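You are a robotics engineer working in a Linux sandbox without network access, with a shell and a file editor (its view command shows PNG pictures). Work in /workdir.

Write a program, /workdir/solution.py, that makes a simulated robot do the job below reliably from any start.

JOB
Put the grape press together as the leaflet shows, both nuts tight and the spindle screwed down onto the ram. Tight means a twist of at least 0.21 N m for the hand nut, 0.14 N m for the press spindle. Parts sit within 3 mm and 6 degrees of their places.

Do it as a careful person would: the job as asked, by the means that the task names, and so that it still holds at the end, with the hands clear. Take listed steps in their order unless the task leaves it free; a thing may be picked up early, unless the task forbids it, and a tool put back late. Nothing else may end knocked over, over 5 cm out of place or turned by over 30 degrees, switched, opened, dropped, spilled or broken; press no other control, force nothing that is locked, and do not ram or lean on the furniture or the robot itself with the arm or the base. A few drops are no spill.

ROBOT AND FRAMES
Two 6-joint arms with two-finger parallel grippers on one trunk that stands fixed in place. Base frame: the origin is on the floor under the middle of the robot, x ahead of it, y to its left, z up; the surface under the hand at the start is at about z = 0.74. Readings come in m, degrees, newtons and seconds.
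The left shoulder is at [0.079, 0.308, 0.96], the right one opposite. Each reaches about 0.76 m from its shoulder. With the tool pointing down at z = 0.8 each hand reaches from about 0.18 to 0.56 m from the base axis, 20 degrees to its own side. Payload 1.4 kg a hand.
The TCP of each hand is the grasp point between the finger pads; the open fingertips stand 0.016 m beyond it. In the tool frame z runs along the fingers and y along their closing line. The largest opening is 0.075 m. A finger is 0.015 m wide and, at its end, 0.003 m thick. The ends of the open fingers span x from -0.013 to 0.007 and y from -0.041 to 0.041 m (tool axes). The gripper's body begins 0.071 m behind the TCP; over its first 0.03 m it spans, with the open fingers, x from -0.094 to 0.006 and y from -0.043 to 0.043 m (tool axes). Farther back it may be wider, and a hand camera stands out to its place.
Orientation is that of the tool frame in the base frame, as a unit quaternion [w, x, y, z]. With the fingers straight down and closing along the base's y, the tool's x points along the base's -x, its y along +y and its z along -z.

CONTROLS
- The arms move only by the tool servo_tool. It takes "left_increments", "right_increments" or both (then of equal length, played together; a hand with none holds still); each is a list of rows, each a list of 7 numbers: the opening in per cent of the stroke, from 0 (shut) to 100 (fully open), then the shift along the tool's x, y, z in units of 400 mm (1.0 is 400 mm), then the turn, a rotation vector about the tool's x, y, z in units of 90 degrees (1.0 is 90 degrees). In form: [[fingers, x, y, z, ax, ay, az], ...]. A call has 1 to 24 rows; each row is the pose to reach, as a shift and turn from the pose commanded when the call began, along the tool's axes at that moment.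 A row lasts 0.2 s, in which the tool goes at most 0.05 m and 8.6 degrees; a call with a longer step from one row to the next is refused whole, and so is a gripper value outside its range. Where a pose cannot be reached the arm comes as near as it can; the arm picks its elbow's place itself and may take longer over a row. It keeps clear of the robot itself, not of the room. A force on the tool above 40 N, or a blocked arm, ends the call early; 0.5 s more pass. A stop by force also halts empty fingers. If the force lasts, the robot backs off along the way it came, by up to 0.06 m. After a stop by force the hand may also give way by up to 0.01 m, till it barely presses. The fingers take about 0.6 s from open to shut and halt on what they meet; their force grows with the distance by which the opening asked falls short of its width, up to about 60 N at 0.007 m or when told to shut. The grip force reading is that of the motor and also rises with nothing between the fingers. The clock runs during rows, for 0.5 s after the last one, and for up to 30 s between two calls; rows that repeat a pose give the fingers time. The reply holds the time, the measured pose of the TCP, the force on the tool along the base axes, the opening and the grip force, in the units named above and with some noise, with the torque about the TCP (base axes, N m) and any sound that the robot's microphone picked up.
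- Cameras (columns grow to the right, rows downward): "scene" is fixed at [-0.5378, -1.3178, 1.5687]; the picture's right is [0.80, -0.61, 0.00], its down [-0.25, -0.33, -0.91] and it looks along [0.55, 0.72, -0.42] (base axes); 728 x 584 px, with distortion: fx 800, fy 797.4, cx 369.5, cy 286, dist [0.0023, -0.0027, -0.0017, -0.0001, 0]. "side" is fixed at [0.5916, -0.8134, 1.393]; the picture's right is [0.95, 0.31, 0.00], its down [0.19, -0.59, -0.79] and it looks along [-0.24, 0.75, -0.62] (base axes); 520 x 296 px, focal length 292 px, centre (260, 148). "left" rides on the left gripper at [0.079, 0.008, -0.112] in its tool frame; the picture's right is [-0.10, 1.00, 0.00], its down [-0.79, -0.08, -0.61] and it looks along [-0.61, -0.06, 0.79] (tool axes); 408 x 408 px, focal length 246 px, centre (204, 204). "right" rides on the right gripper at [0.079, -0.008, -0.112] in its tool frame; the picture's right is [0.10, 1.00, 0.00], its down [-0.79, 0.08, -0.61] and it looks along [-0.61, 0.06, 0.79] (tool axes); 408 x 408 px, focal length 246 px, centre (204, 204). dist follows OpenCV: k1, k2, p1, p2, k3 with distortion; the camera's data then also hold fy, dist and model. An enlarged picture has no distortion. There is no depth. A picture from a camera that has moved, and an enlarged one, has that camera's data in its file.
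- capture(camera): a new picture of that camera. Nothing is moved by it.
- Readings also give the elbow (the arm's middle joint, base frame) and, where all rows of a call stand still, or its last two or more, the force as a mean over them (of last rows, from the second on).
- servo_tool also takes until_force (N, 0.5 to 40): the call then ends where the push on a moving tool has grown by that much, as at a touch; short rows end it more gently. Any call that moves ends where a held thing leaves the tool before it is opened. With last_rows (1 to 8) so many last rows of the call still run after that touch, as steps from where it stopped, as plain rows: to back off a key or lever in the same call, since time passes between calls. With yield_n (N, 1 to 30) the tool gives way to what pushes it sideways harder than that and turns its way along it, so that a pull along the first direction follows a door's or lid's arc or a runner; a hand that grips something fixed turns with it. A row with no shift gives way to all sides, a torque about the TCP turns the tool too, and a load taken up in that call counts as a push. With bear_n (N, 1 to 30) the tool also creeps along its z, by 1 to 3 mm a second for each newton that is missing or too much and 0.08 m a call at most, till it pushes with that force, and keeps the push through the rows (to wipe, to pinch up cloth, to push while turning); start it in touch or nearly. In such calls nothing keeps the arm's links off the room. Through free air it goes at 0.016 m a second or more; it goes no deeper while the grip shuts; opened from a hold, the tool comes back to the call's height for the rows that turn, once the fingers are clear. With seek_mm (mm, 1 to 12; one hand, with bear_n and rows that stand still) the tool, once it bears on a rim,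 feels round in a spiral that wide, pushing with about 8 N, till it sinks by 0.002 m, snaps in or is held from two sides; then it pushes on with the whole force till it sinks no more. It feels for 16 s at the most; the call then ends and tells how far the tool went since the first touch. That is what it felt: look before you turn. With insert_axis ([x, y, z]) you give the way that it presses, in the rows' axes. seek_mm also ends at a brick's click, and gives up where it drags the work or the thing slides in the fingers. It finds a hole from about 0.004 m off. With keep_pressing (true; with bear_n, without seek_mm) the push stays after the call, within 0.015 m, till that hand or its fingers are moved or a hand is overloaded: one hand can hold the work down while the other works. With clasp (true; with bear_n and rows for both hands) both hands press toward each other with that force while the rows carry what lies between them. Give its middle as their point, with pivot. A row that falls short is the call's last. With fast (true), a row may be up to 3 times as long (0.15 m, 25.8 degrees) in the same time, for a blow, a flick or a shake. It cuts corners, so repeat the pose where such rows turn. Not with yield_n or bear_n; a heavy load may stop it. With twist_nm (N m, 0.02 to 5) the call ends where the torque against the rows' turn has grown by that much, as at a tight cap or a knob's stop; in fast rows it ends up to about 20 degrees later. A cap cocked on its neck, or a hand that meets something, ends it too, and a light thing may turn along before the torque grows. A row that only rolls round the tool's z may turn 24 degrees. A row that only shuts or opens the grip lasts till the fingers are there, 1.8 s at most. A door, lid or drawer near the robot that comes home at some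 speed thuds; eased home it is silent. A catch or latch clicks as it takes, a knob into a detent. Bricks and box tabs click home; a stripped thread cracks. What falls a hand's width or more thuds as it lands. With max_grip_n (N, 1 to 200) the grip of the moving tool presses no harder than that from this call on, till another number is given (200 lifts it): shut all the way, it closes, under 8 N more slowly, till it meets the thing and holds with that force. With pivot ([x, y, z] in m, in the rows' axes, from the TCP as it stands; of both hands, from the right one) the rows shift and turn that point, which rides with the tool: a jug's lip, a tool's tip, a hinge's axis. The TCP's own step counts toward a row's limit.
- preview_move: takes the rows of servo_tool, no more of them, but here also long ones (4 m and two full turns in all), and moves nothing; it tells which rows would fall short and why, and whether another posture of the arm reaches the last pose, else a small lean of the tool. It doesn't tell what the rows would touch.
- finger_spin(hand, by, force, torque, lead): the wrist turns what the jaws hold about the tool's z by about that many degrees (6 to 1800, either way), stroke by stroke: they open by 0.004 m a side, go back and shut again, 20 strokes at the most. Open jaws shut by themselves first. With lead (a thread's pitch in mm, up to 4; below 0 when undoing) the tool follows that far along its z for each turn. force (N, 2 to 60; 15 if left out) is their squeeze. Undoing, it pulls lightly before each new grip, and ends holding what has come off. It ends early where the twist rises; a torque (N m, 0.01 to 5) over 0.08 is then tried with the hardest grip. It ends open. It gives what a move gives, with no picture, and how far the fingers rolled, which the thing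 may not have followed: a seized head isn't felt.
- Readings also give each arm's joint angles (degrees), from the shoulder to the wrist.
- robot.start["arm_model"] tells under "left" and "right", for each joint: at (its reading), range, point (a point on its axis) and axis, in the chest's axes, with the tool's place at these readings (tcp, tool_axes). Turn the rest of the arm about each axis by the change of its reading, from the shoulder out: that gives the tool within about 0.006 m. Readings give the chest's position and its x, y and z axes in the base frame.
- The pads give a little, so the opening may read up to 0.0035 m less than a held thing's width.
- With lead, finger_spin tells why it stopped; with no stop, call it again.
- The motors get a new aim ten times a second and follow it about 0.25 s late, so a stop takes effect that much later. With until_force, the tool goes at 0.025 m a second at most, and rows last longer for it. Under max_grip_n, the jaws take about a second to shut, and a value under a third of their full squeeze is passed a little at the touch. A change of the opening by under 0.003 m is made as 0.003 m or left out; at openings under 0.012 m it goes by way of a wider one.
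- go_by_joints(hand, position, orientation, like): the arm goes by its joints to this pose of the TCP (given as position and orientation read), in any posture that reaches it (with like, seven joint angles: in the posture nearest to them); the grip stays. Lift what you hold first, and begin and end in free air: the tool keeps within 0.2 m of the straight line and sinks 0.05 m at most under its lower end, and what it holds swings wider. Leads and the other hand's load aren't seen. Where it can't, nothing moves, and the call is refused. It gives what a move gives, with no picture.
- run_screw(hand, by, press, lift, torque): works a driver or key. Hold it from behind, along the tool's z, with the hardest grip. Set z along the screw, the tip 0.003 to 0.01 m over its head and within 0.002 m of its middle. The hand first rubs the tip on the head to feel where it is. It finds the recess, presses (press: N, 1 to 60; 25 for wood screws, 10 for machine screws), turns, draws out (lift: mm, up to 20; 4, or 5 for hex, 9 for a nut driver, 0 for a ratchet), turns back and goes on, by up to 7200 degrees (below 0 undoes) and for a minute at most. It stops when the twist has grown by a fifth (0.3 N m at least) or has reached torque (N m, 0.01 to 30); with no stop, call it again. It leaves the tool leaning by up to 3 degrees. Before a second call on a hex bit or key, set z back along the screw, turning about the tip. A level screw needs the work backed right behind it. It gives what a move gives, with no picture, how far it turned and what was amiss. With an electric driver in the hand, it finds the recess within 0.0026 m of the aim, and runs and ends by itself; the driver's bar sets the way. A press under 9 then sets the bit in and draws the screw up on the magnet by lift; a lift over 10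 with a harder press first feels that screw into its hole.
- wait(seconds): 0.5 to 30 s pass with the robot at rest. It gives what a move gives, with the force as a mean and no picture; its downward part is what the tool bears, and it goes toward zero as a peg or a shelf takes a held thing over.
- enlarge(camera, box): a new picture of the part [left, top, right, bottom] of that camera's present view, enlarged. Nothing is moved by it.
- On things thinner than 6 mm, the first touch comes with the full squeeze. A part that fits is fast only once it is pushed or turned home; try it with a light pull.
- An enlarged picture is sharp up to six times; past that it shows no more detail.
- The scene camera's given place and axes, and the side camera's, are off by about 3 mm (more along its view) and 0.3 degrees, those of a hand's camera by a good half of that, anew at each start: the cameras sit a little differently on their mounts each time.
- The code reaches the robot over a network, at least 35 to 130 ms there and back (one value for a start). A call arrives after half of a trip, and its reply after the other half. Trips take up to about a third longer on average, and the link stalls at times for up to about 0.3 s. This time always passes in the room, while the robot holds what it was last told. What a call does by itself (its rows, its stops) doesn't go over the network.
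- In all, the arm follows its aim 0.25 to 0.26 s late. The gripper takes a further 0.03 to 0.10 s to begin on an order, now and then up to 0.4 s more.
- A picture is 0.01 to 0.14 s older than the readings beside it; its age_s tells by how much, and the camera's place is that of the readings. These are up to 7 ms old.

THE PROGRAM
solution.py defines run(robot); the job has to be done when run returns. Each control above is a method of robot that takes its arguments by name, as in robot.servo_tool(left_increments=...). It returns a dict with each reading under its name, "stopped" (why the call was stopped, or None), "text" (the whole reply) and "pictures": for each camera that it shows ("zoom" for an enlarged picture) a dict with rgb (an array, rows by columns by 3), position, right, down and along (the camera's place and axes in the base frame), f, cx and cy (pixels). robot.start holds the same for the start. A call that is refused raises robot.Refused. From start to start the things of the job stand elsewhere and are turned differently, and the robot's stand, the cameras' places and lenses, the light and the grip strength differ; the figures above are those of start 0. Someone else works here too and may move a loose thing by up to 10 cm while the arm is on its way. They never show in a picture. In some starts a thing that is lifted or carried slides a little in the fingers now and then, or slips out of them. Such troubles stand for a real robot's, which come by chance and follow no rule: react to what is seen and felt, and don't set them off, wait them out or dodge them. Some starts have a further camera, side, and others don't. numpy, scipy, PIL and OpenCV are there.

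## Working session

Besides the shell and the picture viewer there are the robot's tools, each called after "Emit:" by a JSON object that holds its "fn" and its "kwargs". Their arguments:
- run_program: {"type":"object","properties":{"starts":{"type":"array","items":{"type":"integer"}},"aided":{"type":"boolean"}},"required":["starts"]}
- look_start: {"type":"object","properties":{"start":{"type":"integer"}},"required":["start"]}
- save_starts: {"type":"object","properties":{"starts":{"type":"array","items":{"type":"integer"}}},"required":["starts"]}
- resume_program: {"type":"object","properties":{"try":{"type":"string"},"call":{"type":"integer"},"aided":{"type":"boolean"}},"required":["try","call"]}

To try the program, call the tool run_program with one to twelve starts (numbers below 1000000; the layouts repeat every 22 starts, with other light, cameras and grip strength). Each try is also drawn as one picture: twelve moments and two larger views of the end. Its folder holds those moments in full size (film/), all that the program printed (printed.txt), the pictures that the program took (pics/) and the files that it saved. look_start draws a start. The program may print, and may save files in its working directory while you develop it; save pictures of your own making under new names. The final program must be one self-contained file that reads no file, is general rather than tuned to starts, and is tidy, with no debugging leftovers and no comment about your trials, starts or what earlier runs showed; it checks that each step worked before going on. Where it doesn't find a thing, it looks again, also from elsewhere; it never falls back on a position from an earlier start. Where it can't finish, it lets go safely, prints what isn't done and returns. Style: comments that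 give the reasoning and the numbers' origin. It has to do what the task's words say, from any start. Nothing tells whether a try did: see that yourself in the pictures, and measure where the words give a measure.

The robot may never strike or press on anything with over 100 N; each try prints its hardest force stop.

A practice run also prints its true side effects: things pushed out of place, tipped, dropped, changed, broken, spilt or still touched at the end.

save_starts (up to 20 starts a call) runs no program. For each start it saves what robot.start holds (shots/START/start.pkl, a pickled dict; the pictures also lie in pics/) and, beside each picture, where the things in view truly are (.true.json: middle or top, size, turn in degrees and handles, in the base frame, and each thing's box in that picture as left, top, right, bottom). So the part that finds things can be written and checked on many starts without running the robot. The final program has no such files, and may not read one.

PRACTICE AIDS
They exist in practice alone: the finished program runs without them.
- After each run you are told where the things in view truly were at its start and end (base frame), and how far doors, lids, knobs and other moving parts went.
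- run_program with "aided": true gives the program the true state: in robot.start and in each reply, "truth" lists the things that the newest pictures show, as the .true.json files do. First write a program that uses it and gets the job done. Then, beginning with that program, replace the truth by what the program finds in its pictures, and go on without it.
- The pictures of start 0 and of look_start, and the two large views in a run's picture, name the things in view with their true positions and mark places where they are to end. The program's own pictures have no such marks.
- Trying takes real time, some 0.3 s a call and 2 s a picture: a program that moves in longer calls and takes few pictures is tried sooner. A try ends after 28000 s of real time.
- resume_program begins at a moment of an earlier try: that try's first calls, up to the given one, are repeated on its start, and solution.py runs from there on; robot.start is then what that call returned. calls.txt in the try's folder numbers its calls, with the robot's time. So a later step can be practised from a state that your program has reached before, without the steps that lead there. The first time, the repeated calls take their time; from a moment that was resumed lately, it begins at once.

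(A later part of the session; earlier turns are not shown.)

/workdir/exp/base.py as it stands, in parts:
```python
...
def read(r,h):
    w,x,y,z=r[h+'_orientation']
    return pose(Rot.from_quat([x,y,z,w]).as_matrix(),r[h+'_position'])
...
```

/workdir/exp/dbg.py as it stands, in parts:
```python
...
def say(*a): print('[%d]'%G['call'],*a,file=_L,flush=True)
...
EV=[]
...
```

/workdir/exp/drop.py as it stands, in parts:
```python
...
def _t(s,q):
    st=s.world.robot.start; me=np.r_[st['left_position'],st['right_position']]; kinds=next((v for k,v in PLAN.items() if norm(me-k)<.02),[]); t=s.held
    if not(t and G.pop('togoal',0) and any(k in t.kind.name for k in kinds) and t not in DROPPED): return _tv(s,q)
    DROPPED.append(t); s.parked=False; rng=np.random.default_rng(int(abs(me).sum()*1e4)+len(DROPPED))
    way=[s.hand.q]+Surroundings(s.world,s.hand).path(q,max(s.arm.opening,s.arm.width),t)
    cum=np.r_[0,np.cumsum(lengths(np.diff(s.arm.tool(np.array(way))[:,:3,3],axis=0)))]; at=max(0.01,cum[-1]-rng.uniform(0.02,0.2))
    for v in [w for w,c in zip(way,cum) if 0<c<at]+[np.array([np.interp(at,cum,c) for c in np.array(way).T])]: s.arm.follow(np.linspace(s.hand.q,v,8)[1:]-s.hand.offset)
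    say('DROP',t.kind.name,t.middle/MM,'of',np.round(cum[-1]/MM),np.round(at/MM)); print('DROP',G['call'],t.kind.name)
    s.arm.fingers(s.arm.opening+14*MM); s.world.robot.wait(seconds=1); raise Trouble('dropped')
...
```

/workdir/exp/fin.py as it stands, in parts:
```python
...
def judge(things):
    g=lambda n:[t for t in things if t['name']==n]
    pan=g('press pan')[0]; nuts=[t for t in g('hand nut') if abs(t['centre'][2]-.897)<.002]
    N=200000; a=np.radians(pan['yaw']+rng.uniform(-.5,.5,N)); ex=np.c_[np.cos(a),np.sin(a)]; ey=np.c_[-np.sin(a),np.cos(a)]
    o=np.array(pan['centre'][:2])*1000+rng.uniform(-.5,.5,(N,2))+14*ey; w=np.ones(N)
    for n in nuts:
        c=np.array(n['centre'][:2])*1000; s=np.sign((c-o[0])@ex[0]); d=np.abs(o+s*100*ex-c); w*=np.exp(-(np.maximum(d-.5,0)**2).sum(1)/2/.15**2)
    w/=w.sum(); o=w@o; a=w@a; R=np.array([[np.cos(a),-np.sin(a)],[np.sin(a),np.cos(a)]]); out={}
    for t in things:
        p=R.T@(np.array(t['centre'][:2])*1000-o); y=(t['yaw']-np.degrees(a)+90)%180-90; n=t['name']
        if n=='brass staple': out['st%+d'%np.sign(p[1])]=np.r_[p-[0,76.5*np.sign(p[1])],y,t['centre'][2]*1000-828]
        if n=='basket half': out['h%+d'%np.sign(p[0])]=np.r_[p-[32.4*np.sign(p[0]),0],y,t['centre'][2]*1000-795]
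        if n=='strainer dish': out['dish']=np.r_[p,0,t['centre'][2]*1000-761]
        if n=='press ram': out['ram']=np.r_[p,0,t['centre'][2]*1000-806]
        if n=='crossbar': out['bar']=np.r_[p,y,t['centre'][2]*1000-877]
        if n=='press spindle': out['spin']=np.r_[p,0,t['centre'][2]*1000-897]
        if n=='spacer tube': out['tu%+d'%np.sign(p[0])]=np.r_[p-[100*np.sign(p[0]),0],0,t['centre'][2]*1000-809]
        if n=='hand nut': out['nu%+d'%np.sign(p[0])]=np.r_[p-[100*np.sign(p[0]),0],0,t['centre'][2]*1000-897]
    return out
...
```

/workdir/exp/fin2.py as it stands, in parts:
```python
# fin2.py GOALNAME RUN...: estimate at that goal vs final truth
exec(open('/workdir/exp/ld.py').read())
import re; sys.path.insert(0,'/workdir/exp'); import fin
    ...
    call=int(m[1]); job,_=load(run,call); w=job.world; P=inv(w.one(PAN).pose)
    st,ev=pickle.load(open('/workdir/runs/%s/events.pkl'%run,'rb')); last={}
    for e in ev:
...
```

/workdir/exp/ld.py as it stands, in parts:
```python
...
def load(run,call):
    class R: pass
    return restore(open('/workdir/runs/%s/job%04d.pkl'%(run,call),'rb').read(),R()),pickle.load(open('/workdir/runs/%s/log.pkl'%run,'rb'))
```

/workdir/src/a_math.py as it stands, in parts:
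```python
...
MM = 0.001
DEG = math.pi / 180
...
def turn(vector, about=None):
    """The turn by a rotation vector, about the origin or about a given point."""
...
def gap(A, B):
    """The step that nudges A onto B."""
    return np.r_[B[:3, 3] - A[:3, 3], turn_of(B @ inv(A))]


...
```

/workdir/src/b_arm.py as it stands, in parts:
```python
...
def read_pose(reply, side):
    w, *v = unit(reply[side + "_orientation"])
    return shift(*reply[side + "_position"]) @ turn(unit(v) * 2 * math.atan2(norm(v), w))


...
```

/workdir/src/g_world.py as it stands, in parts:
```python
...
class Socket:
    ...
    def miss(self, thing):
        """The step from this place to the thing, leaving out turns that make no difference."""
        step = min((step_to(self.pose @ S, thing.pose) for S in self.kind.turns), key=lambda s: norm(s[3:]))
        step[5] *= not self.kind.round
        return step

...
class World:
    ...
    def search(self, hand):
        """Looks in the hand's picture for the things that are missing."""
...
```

```bash
cd /workdir && cat > exp/ramrel.py <<'E'
import re,glob,numpy as np
rows=[]
for f in sorted(glob.glob('runs/03[6-9]_*/say.txt')+glob.glob('runs/04*/say.txt')):
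    L=open(f).read().splitlines()
    for i,l in enumerate(L):
        m=re.search(r'PUT (\w+) ram pan \[(.*?)\]',l)
        if not m: continue
        j=i+1; seq=[]
        while j<len(L) and not re.search('PICK|GOAL|SURVEY|TROUBLE|PUT',L[j]): seq.append(L[j]); j+=1
        st=[k for k,s in enumerate(seq) if 'miss(' in s and 'err[' in s]
        if len(st)<2 or 'TROUBLE' in L[min(j,len(L)-1)]: continue
        def P(s):
            mi=np.array(re.search(r'miss\((.*?)\|',s).group(1).split(),float); e=np.array(re.search(r'err\[(.*?)\]',s).group(1).split(),float); return mi,e
        a,ea=P(seq[st[-2]]); b,eb=P(seq[st[-1]])
        if a[2]>6: continue
        se=[s for s in seq[st[-2]:st[-1]] if 'settle' in s]
        h=a[2]; n=0; xy=np.hypot(*a[:2])
        if se:
            n=int(re.search(r'\) (\d+) \(',se[-1]).group(1)); r=np.array(re.findall(r'\((.*?)\|',se[-1])[-1].split(),float); h=1.2-r[2]; xy=np.hypot(*r[:2])
        rows.append((h,n,xy,np.hypot(*(b-eb)[:2]),np.hypot(*b[:2]),np.hypot(*ea[:2]),f.split('/')[1],m.group(1)))
for r in sorted(rows): print('h %.1f n%d before %.1f true %.1f est %.1f err %.1f %s %s'%r)
E
python3 exp/ramrel.py
```

```text
h -0.1 n0 before 0.5 true 1.3 est 1.0 err 0.6 039_start48 right
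h -0.1 n0 before 0.7 true 1.7 est 0.8 err 0.6 041_start84 left
h -0.1 n0 before 0.8 true 2.1 est 1.5 err 0.5 037_start13 right
h 0.0 n4 before 0.5 true 2.9 est 1.6 err 2.5 040_start74 left
h 0.1 n1 before 0.3 true 1.4 est 0.7 err 0.6 040_start79 right
h 0.1 n3 before 0.2 true 1.4 est 1.7 err 0.8 040_start75 left
h 0.1 n0 before 0.4 true 0.6 est 0.4 err 0.2 041_start89 left
h 0.1 n0 before 0.6 true 2.8 est 1.5 err 0.7 040_start69 left
h 0.2 n4 before 0.4 true 1.7 est 0.8 err 0.8 039_start67 left
h 0.2 n0 before 0.4 true 1.3 est 0.6 err 0.7 040_start78 left
h 0.2 n0 before 0.8 true 1.4 est 0.9 err 0.7 039_start60 left
h 0.3 n1 before 0.4 true 1.8 est 1.5 err 0.4 041_start112 left
h 0.4 n1 before 0.6 true 1.0 est 0.6 err 0.9 037_start25 left
h 0.4 n3 before 0.3 true 2.0 est 1.6 err 0.3 036_start1 left
h 0.4 n6 before 0.8 true 2.6 est 1.3 err 1.3 036_start13 left
h 0.4 n0 before 0.4 true 1.3 est 1.4 err 0.7 038_start55 right
h 0.5 n1 before 0.1 true 1.9 est 1.7 err 0.4 039_start58 right
h 0.5 n1 before 0.4 true 1.1 est 1.1 err 0.6 036_start6 left
h 0.5 n4 before 0.2 true 0.7 est 0.2 err 1.0 041_start82 right
h 0.6 n2 before 0.5 true 0.3 est 1.0 err 1.0 038_start44 right
h 0.7 n0 before 0.7 true 1.6 est 1.1 err 1.0 039_start56 right
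h 0.7 n1 before 0.3 true 0.7 est 2.0 err 0.9 037_start31 left
h 0.7 n2 before 0.4 true 1.3 est 0.5 err 0.5 041_start80 right
h 0.8 n1 before 0.1 true 1.5 est 1.7 err 0.3 039_start47 left
h 0.8 n3 before 0.4 true 1.2 est 1.0 err 0.9 040_start72 left
h 0.9 n1 before 0.5 true 1.6 est 1.9 err 0.9 039_start53 left
h 0.9 n4 before 0.2 true 1.7 est 1.3 err 0.9 041_start94 left
h 0.9 n6 before 0.6 true 2.0 est 0.4 err 0.9 037_start12 left
h 0.9 n6 before 0.8 true 2.2 est 2.3 err 1.2 039_start50 left
h 0.9 n0 before 0.5 true 2.0 est 1.4 err 1.3 040_start66 right
h 1.0 n1 before 0.1 true 1.2 est 0.9 err 0.1 038_start59 left
h 1.0 n3 before 0.3 true 1.3 est 0.6 err 1.0 041_start81 left
h 1.0 n3 before 0.7 true 2.7 est 1.6 err 0.6 038_start52 left
h 1.0 n5 before 0.2 true 1.2 est 0.4 err 4.0 038_start61 left
h 1.1 n3 before 0.3 true 2.1 est 1.3 err 0.3 040_start71 left
h 1.1 n3 before 0.4 true 1.8 est 0.8 err 0.9 040_start90 left
h 1.1 n0 before 0.2 true 1.0 est 0.1 err 0.3 036_start36 right
h 1.2 n0 before 0.6 true 0.6 est 1.3 err 0.8 037_start29 right
h 1.2 n4 before 0.5 true 2.5 est 0.1 err 1.4 041_start100 right
h 1.3 n0 before 0.1 true 2.0 est 1.4 err 1.0 036_start12 left
h 1.3 n0 before 0.2 true 1.1 est 1.0 err 0.8 041_start83 left
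h 1.3 n0 before 0.6 true 2.3 est 2.3 err 0.5 038_start63 right
h 1.3 n1 before 0.3 true 1.6 est 1.9 err 0.6 038_start54 right
h 1.3 n2 before 0.2 true 1.7 est 1.8 err 0.6 038_start45 left
h 1.3 n5 before 0.4 true 1.7 est 1.8 err 0.4 037_start37 left
h 1.3 n5 before 0.4 true 2.9 est 2.1 err 0.4 037_start38 right
h 1.4 n0 before 0.8 true 3.5 est 3.0 err 0.9 041_start81 left
h 1.4 n2 before 0.1 true 2.3 est 2.3 err 0.9 037_start37 left
h 1.5 n0 before 0.7 true 1.4 est 0.9 err 1.1 040_start73 left
h 1.5 n0 before 0.9 true 1.3 est 0.2 err 0.5 036_start7 right
h 1.5 n4 before 0.4 true 2.6 est 0.5 err 1.5 036_start27 left
h 1.5 n6 before 0.1 true 0.4 est 0.7 err 0.7 037_start38 left
h 1.6 n6 before 1.0 true 3.1 est 2.1 err 0.4 041_start84 right
h 1.7 n0 before 0.6 true 1.4 est 1.0 err 0.7 041_start88 right
h 1.7 n4 before 0.5 true 2.2 est 0.9 err 0.5 038_start49 left
h 1.7 n5 before 0.1 true 3.8 est 3.8 err 2.3 041_start80 right
h 1.8 n2 before 0.6 true 3.6 est 2.5 err 0.1 037_start25 left
h 1.8 n4 before 0.4 true 1.5 est 1.5 err 0.4 038_start46 left
h 1.9 n0 before 0.6 true 1.4 est 0.9 err 0.4 040_start70 right
h 1.9 n3 before 0.4 true 2.5 est 2.2 err 0.3 041_start80 right
h 1.9 n3 before 0.5 true 2.8 est 1.6 err 1.1 038_start62 right
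h 2.0 n0 before 0.6 true 1.2 est 1.6 err 0.5 039_start51 right
h 2.0 n5 before 0.3 true 1.4 est 1.3 err 0.3 039_start57 right
h 2.0 n6 before 0.9 true 0.8 est 0.9 err 1.0 036_start0 right
h 2.1 n0 before 0.9 true 2.9 est 2.3 err 0.4 037_start31 left
h 2.1 n1 before 0.1 true 1.6 est 1.5 err 0.4 039_start77 right
h 2.3 n0 before 0.3 true 2.1 est 1.0 err 0.3 041_start85 right
h 2.3 n0 before 0.6 true 4.6 est 2.6 err 1.5 038_start61 left
h 2.5 n4 before 0.6 true 1.8 est 0.5 err 1.0 041_start95 left
h 2.6 n0 before 0.3 true 1.7 est 1.4 err 0.8 040_start76 right
h 2.7 n6 before 0.6 true 1.3 est 0.4 err 1.0 039_start50 left
h 3.3 n6 before 0.7 true 4.2 est 3.0 err 1.6 041_start95 right
```

```bash
cd /workdir && export OMP_NUM_THREADS=1 OPENBLAS_NUM_THREADS=1 && cat exp/ld.py && cat > exp/ramrel2.py <<'E'
exec(open('/workdir/exp/ld.py').read())
import re,glob
rows=[]
for f in sorted(glob.glob('runs/03[6-9]_*/say.txt')+glob.glob('runs/04*/say.txt')):
    L=open(f).read().splitlines(); d=f[:-7]
    try: log=pickle.load(open(d+'log.pkl','rb')); EV=pickle.load(open(d+'events.pkl','rb'))
    except Exception as e: continue
    ref=[int(l[1:l.index(']')]) for l in L if 'REFUSED' in l]
    nums=[n for n in range(1,len(log)+len(ref)+1) if n not in ref]; log=dict(zip(nums,log))
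    for i,l in enumerate(L):
        m=re.search(r'PUT (\w+) ram pan \[(.*?)\]',l)
        if not m: continue
        side=m.group(1); j=i+1; seq=[]
        while j<len(L) and not re.search('PICK|GOAL|SURVEY|TROUBLE|PUT',L[j]): seq.append(L[j]); j+=1
        st=[k for k,s in enumerate(seq) if 'miss(' in s and 'err[' in s]
        if len(st)<2 or 'TROUBLE' in L[min(j,len(L)-1)]: continue
        def P(s):
            mi=np.array(re.search(r'miss\((.*?)\|',s).group(1).split(),float); e=np.array(re.search(r'err\[(.*?)\]',s).group(1).split(),float); return mi,e,int(s[1:s.index(']')])
        a,ea,ca=P(seq[st[-2]]); b,eb,cb=P(seq[st[-1]])
        if a[2]>6: continue
        ev=min(EV,key=lambda e:abs(e['call']-cb)+1000*(not any(t['name']=='press pan' for t in e['truth'])))
        yaw=[t for t in ev['truth'] if t['name']=='press pan'][0]['yaw']; R=turn(Z*yaw*DEG)[:3,:3]
        T0=read_pose(log[ca-2][2],side) if side+'_position' in log[ca-2][2] else None
        if T0 is None: continue
        T1=read_pose(log[cb-4][2],side) if side+'_position' in log[cb-4][2] else T0
        T2=read_pose(log[cb-3][2],side); T3=read_pose(log[cb-2][2],side)
        mv=gap(T0,T1)[:3]/MM
        H=turn(Z*math.atan2(T1[1,1],T1[0,1]) - Z*math.pi/2)[:3,:3]   # y along closing line
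        tru=H.T@(R@((b-eb)-(a-ea))-mv); est=H.T@(R@(b-a)-mv); fin=H.T@R@(b-eb); fe=H.T@R@b
        rows.append((a[2]+mv[2],*tru[:2],*est[:2],*fin[:2],*fe[:2],*(H.T@gap(T1,T2)[:3]/MM),math.acos(-T1[2,2])/DEG*np.sign((H.T@T1[:3,2])[0]),side=='left'))
rows=np.array(sorted(rows)); np.set_printoptions(precision=1,suppress=True,linewidth=200,threshold=9999)
print('h | true shift | est shift | true final | est final | hand move on opening | lean left'); print(rows[::2]); print(rows.mean(0)); print(rows.std(0))
for s in (0,1): print(s,rows[rows[:,-1]==s].mean(0))
E
python3 exp/ramrel2.py 2>&1 | tail -50
```

```text
import glob,os,sys
os.chdir('/tmp')
exec(''.join(open(f).read() for f in sorted(glob.glob(os.environ.get('SRC','/workdir/src')+'/*.py')) if 'dbg' not in f)+open('/workdir/exp/dbg.py').read())
def load(run,call):
    class R: pass
    return restore(open('/workdir/runs/%s/job%04d.pkl'%(run,call),'rb').read(),R()),pickle.load(open('/workdir/runs/%s/log.pkl'%run,'rb'))
/workdir/exp/ramrel2.py:32: RuntimeWarning: Mean of empty slice.
  print('h | true shift | est shift | true final | est final | hand move on opening | lean left'); print(rows[::2]); print(rows.mean(0)); print(rows.std(0))
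numpy/_core/_methods.py:144: RuntimeWarning: invalid value encountered in scalar divide
  ret = ret.dtype.type(ret / rcount)
numpy/_core/_methods.py:222: RuntimeWarning: Degrees of freedom <= 0 for slice
  ret = _var(a, axis=axis, dtype=dtype, out=out, ddof=ddof,
numpy/_core/_methods.py:180: RuntimeWarning: invalid value encountered in divide
  arrmean = um.true_divide(arrmean, div, out=arrmean,
numpy/_core/_methods.py:214: RuntimeWarning: invalid value encountered in scalar divide
  ret = ret.dtype.type(ret / rcount)
h | true shift | est shift | true final | est final | hand move on opening | lean left
[]
nan
nan
Traceback (most recent call last):
  File "/workdir/exp/ramrel2.py", line 33, in <module>
    for s in (0,1): print(s,rows[rows[:,-1]==s].mean(0))
                                 ~~~~^^^^^^
IndexError: too many indices for array: array is 1-dimensional, but 2 were indexed
```

```bash
cd /workdir && export OMP_NUM_THREADS=1 OPENBLAS_NUM_THREADS=1 && sed -i "s#^import re,glob#import re,glob; os.chdir('/workdir')#" exp/ramrel2.py && python3 exp/ramrel2.py 2>&1 | tail -50
```

```text
Traceback (most recent call last):
  File "/workdir/exp/ramrel2.py", line 21, in <module>
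    ev=min(EV,key=lambda e:abs(e['call']-cb)+1000*(not any(t['name']=='press pan' for t in e['truth'])))
  File "/workdir/exp/ramrel2.py", line 21, in <lambda>
    ev=min(EV,key=lambda e:abs(e['call']-cb)+1000*(not any(t['name']=='press pan' for t in e['truth'])))
                               ~^^^^^^^^
KeyError: 'call'
```

```bash
cd /workdir && export OMP_NUM_THREADS=1 OPENBLAS_NUM_THREADS=1 && sed -i "s#ev=min(EV,key#ev=min([e for e in EV if 'call' in e and 'truth' in e],key#" exp/ramrel2.py && python3 exp/ramrel2.py 2>&1 | tail -50
```

```text
Traceback (most recent call last):
  File "/workdir/exp/ramrel2.py", line 21, in <module>
    ev=min([e for e in EV if 'call' in e and 'truth' in e],key=lambda e:abs(e['call']-cb)+1000*(not any(t['name']=='press pan' for t in e['truth'])))
ValueError: min() iterable argument is empty
```

```bash
cd /workdir && export OMP_NUM_THREADS=1 OPENBLAS_NUM_THREADS=1 && sed -i "s#^        ev=min(\[e#        if not [e for e in EV if 'call' in e and 'truth' in e]: continue\n        ev=min([e#" exp/ramrel2.py && python3 exp/ramrel2.py 2>&1 | tail -50
```

```text
/workdir/exp/ramrel2.py:33: RuntimeWarning: Mean of empty slice.
  print('h | true shift | est shift | true final | est final | hand move on opening | lean left'); print(rows[::2]); print(rows.mean(0)); print(rows.std(0))
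numpy/_core/_methods.py:144: RuntimeWarning: invalid value encountered in scalar divide
  ret = ret.dtype.type(ret / rcount)
numpy/_core/_methods.py:222: RuntimeWarning: Degrees of freedom <= 0 for slice
  ret = _var(a, axis=axis, dtype=dtype, out=out, ddof=ddof,
numpy/_core/_methods.py:180: RuntimeWarning: invalid value encountered in divide
  arrmean = um.true_divide(arrmean, div, out=arrmean,
numpy/_core/_methods.py:214: RuntimeWarning: invalid value encountered in scalar divide
  ret = ret.dtype.type(ret / rcount)
h | true shift | est shift | true final | est final | hand move on opening | lean left
[]
nan
nan
Traceback (most recent call last):
  File "/workdir/exp/ramrel2.py", line 34, in <module>
    for s in (0,1): print(s,rows[rows[:,-1]==s].mean(0))
                                 ~~~~^^^^^^
IndexError: too many indices for array: array is 1-dimensional, but 2 were indexed
```

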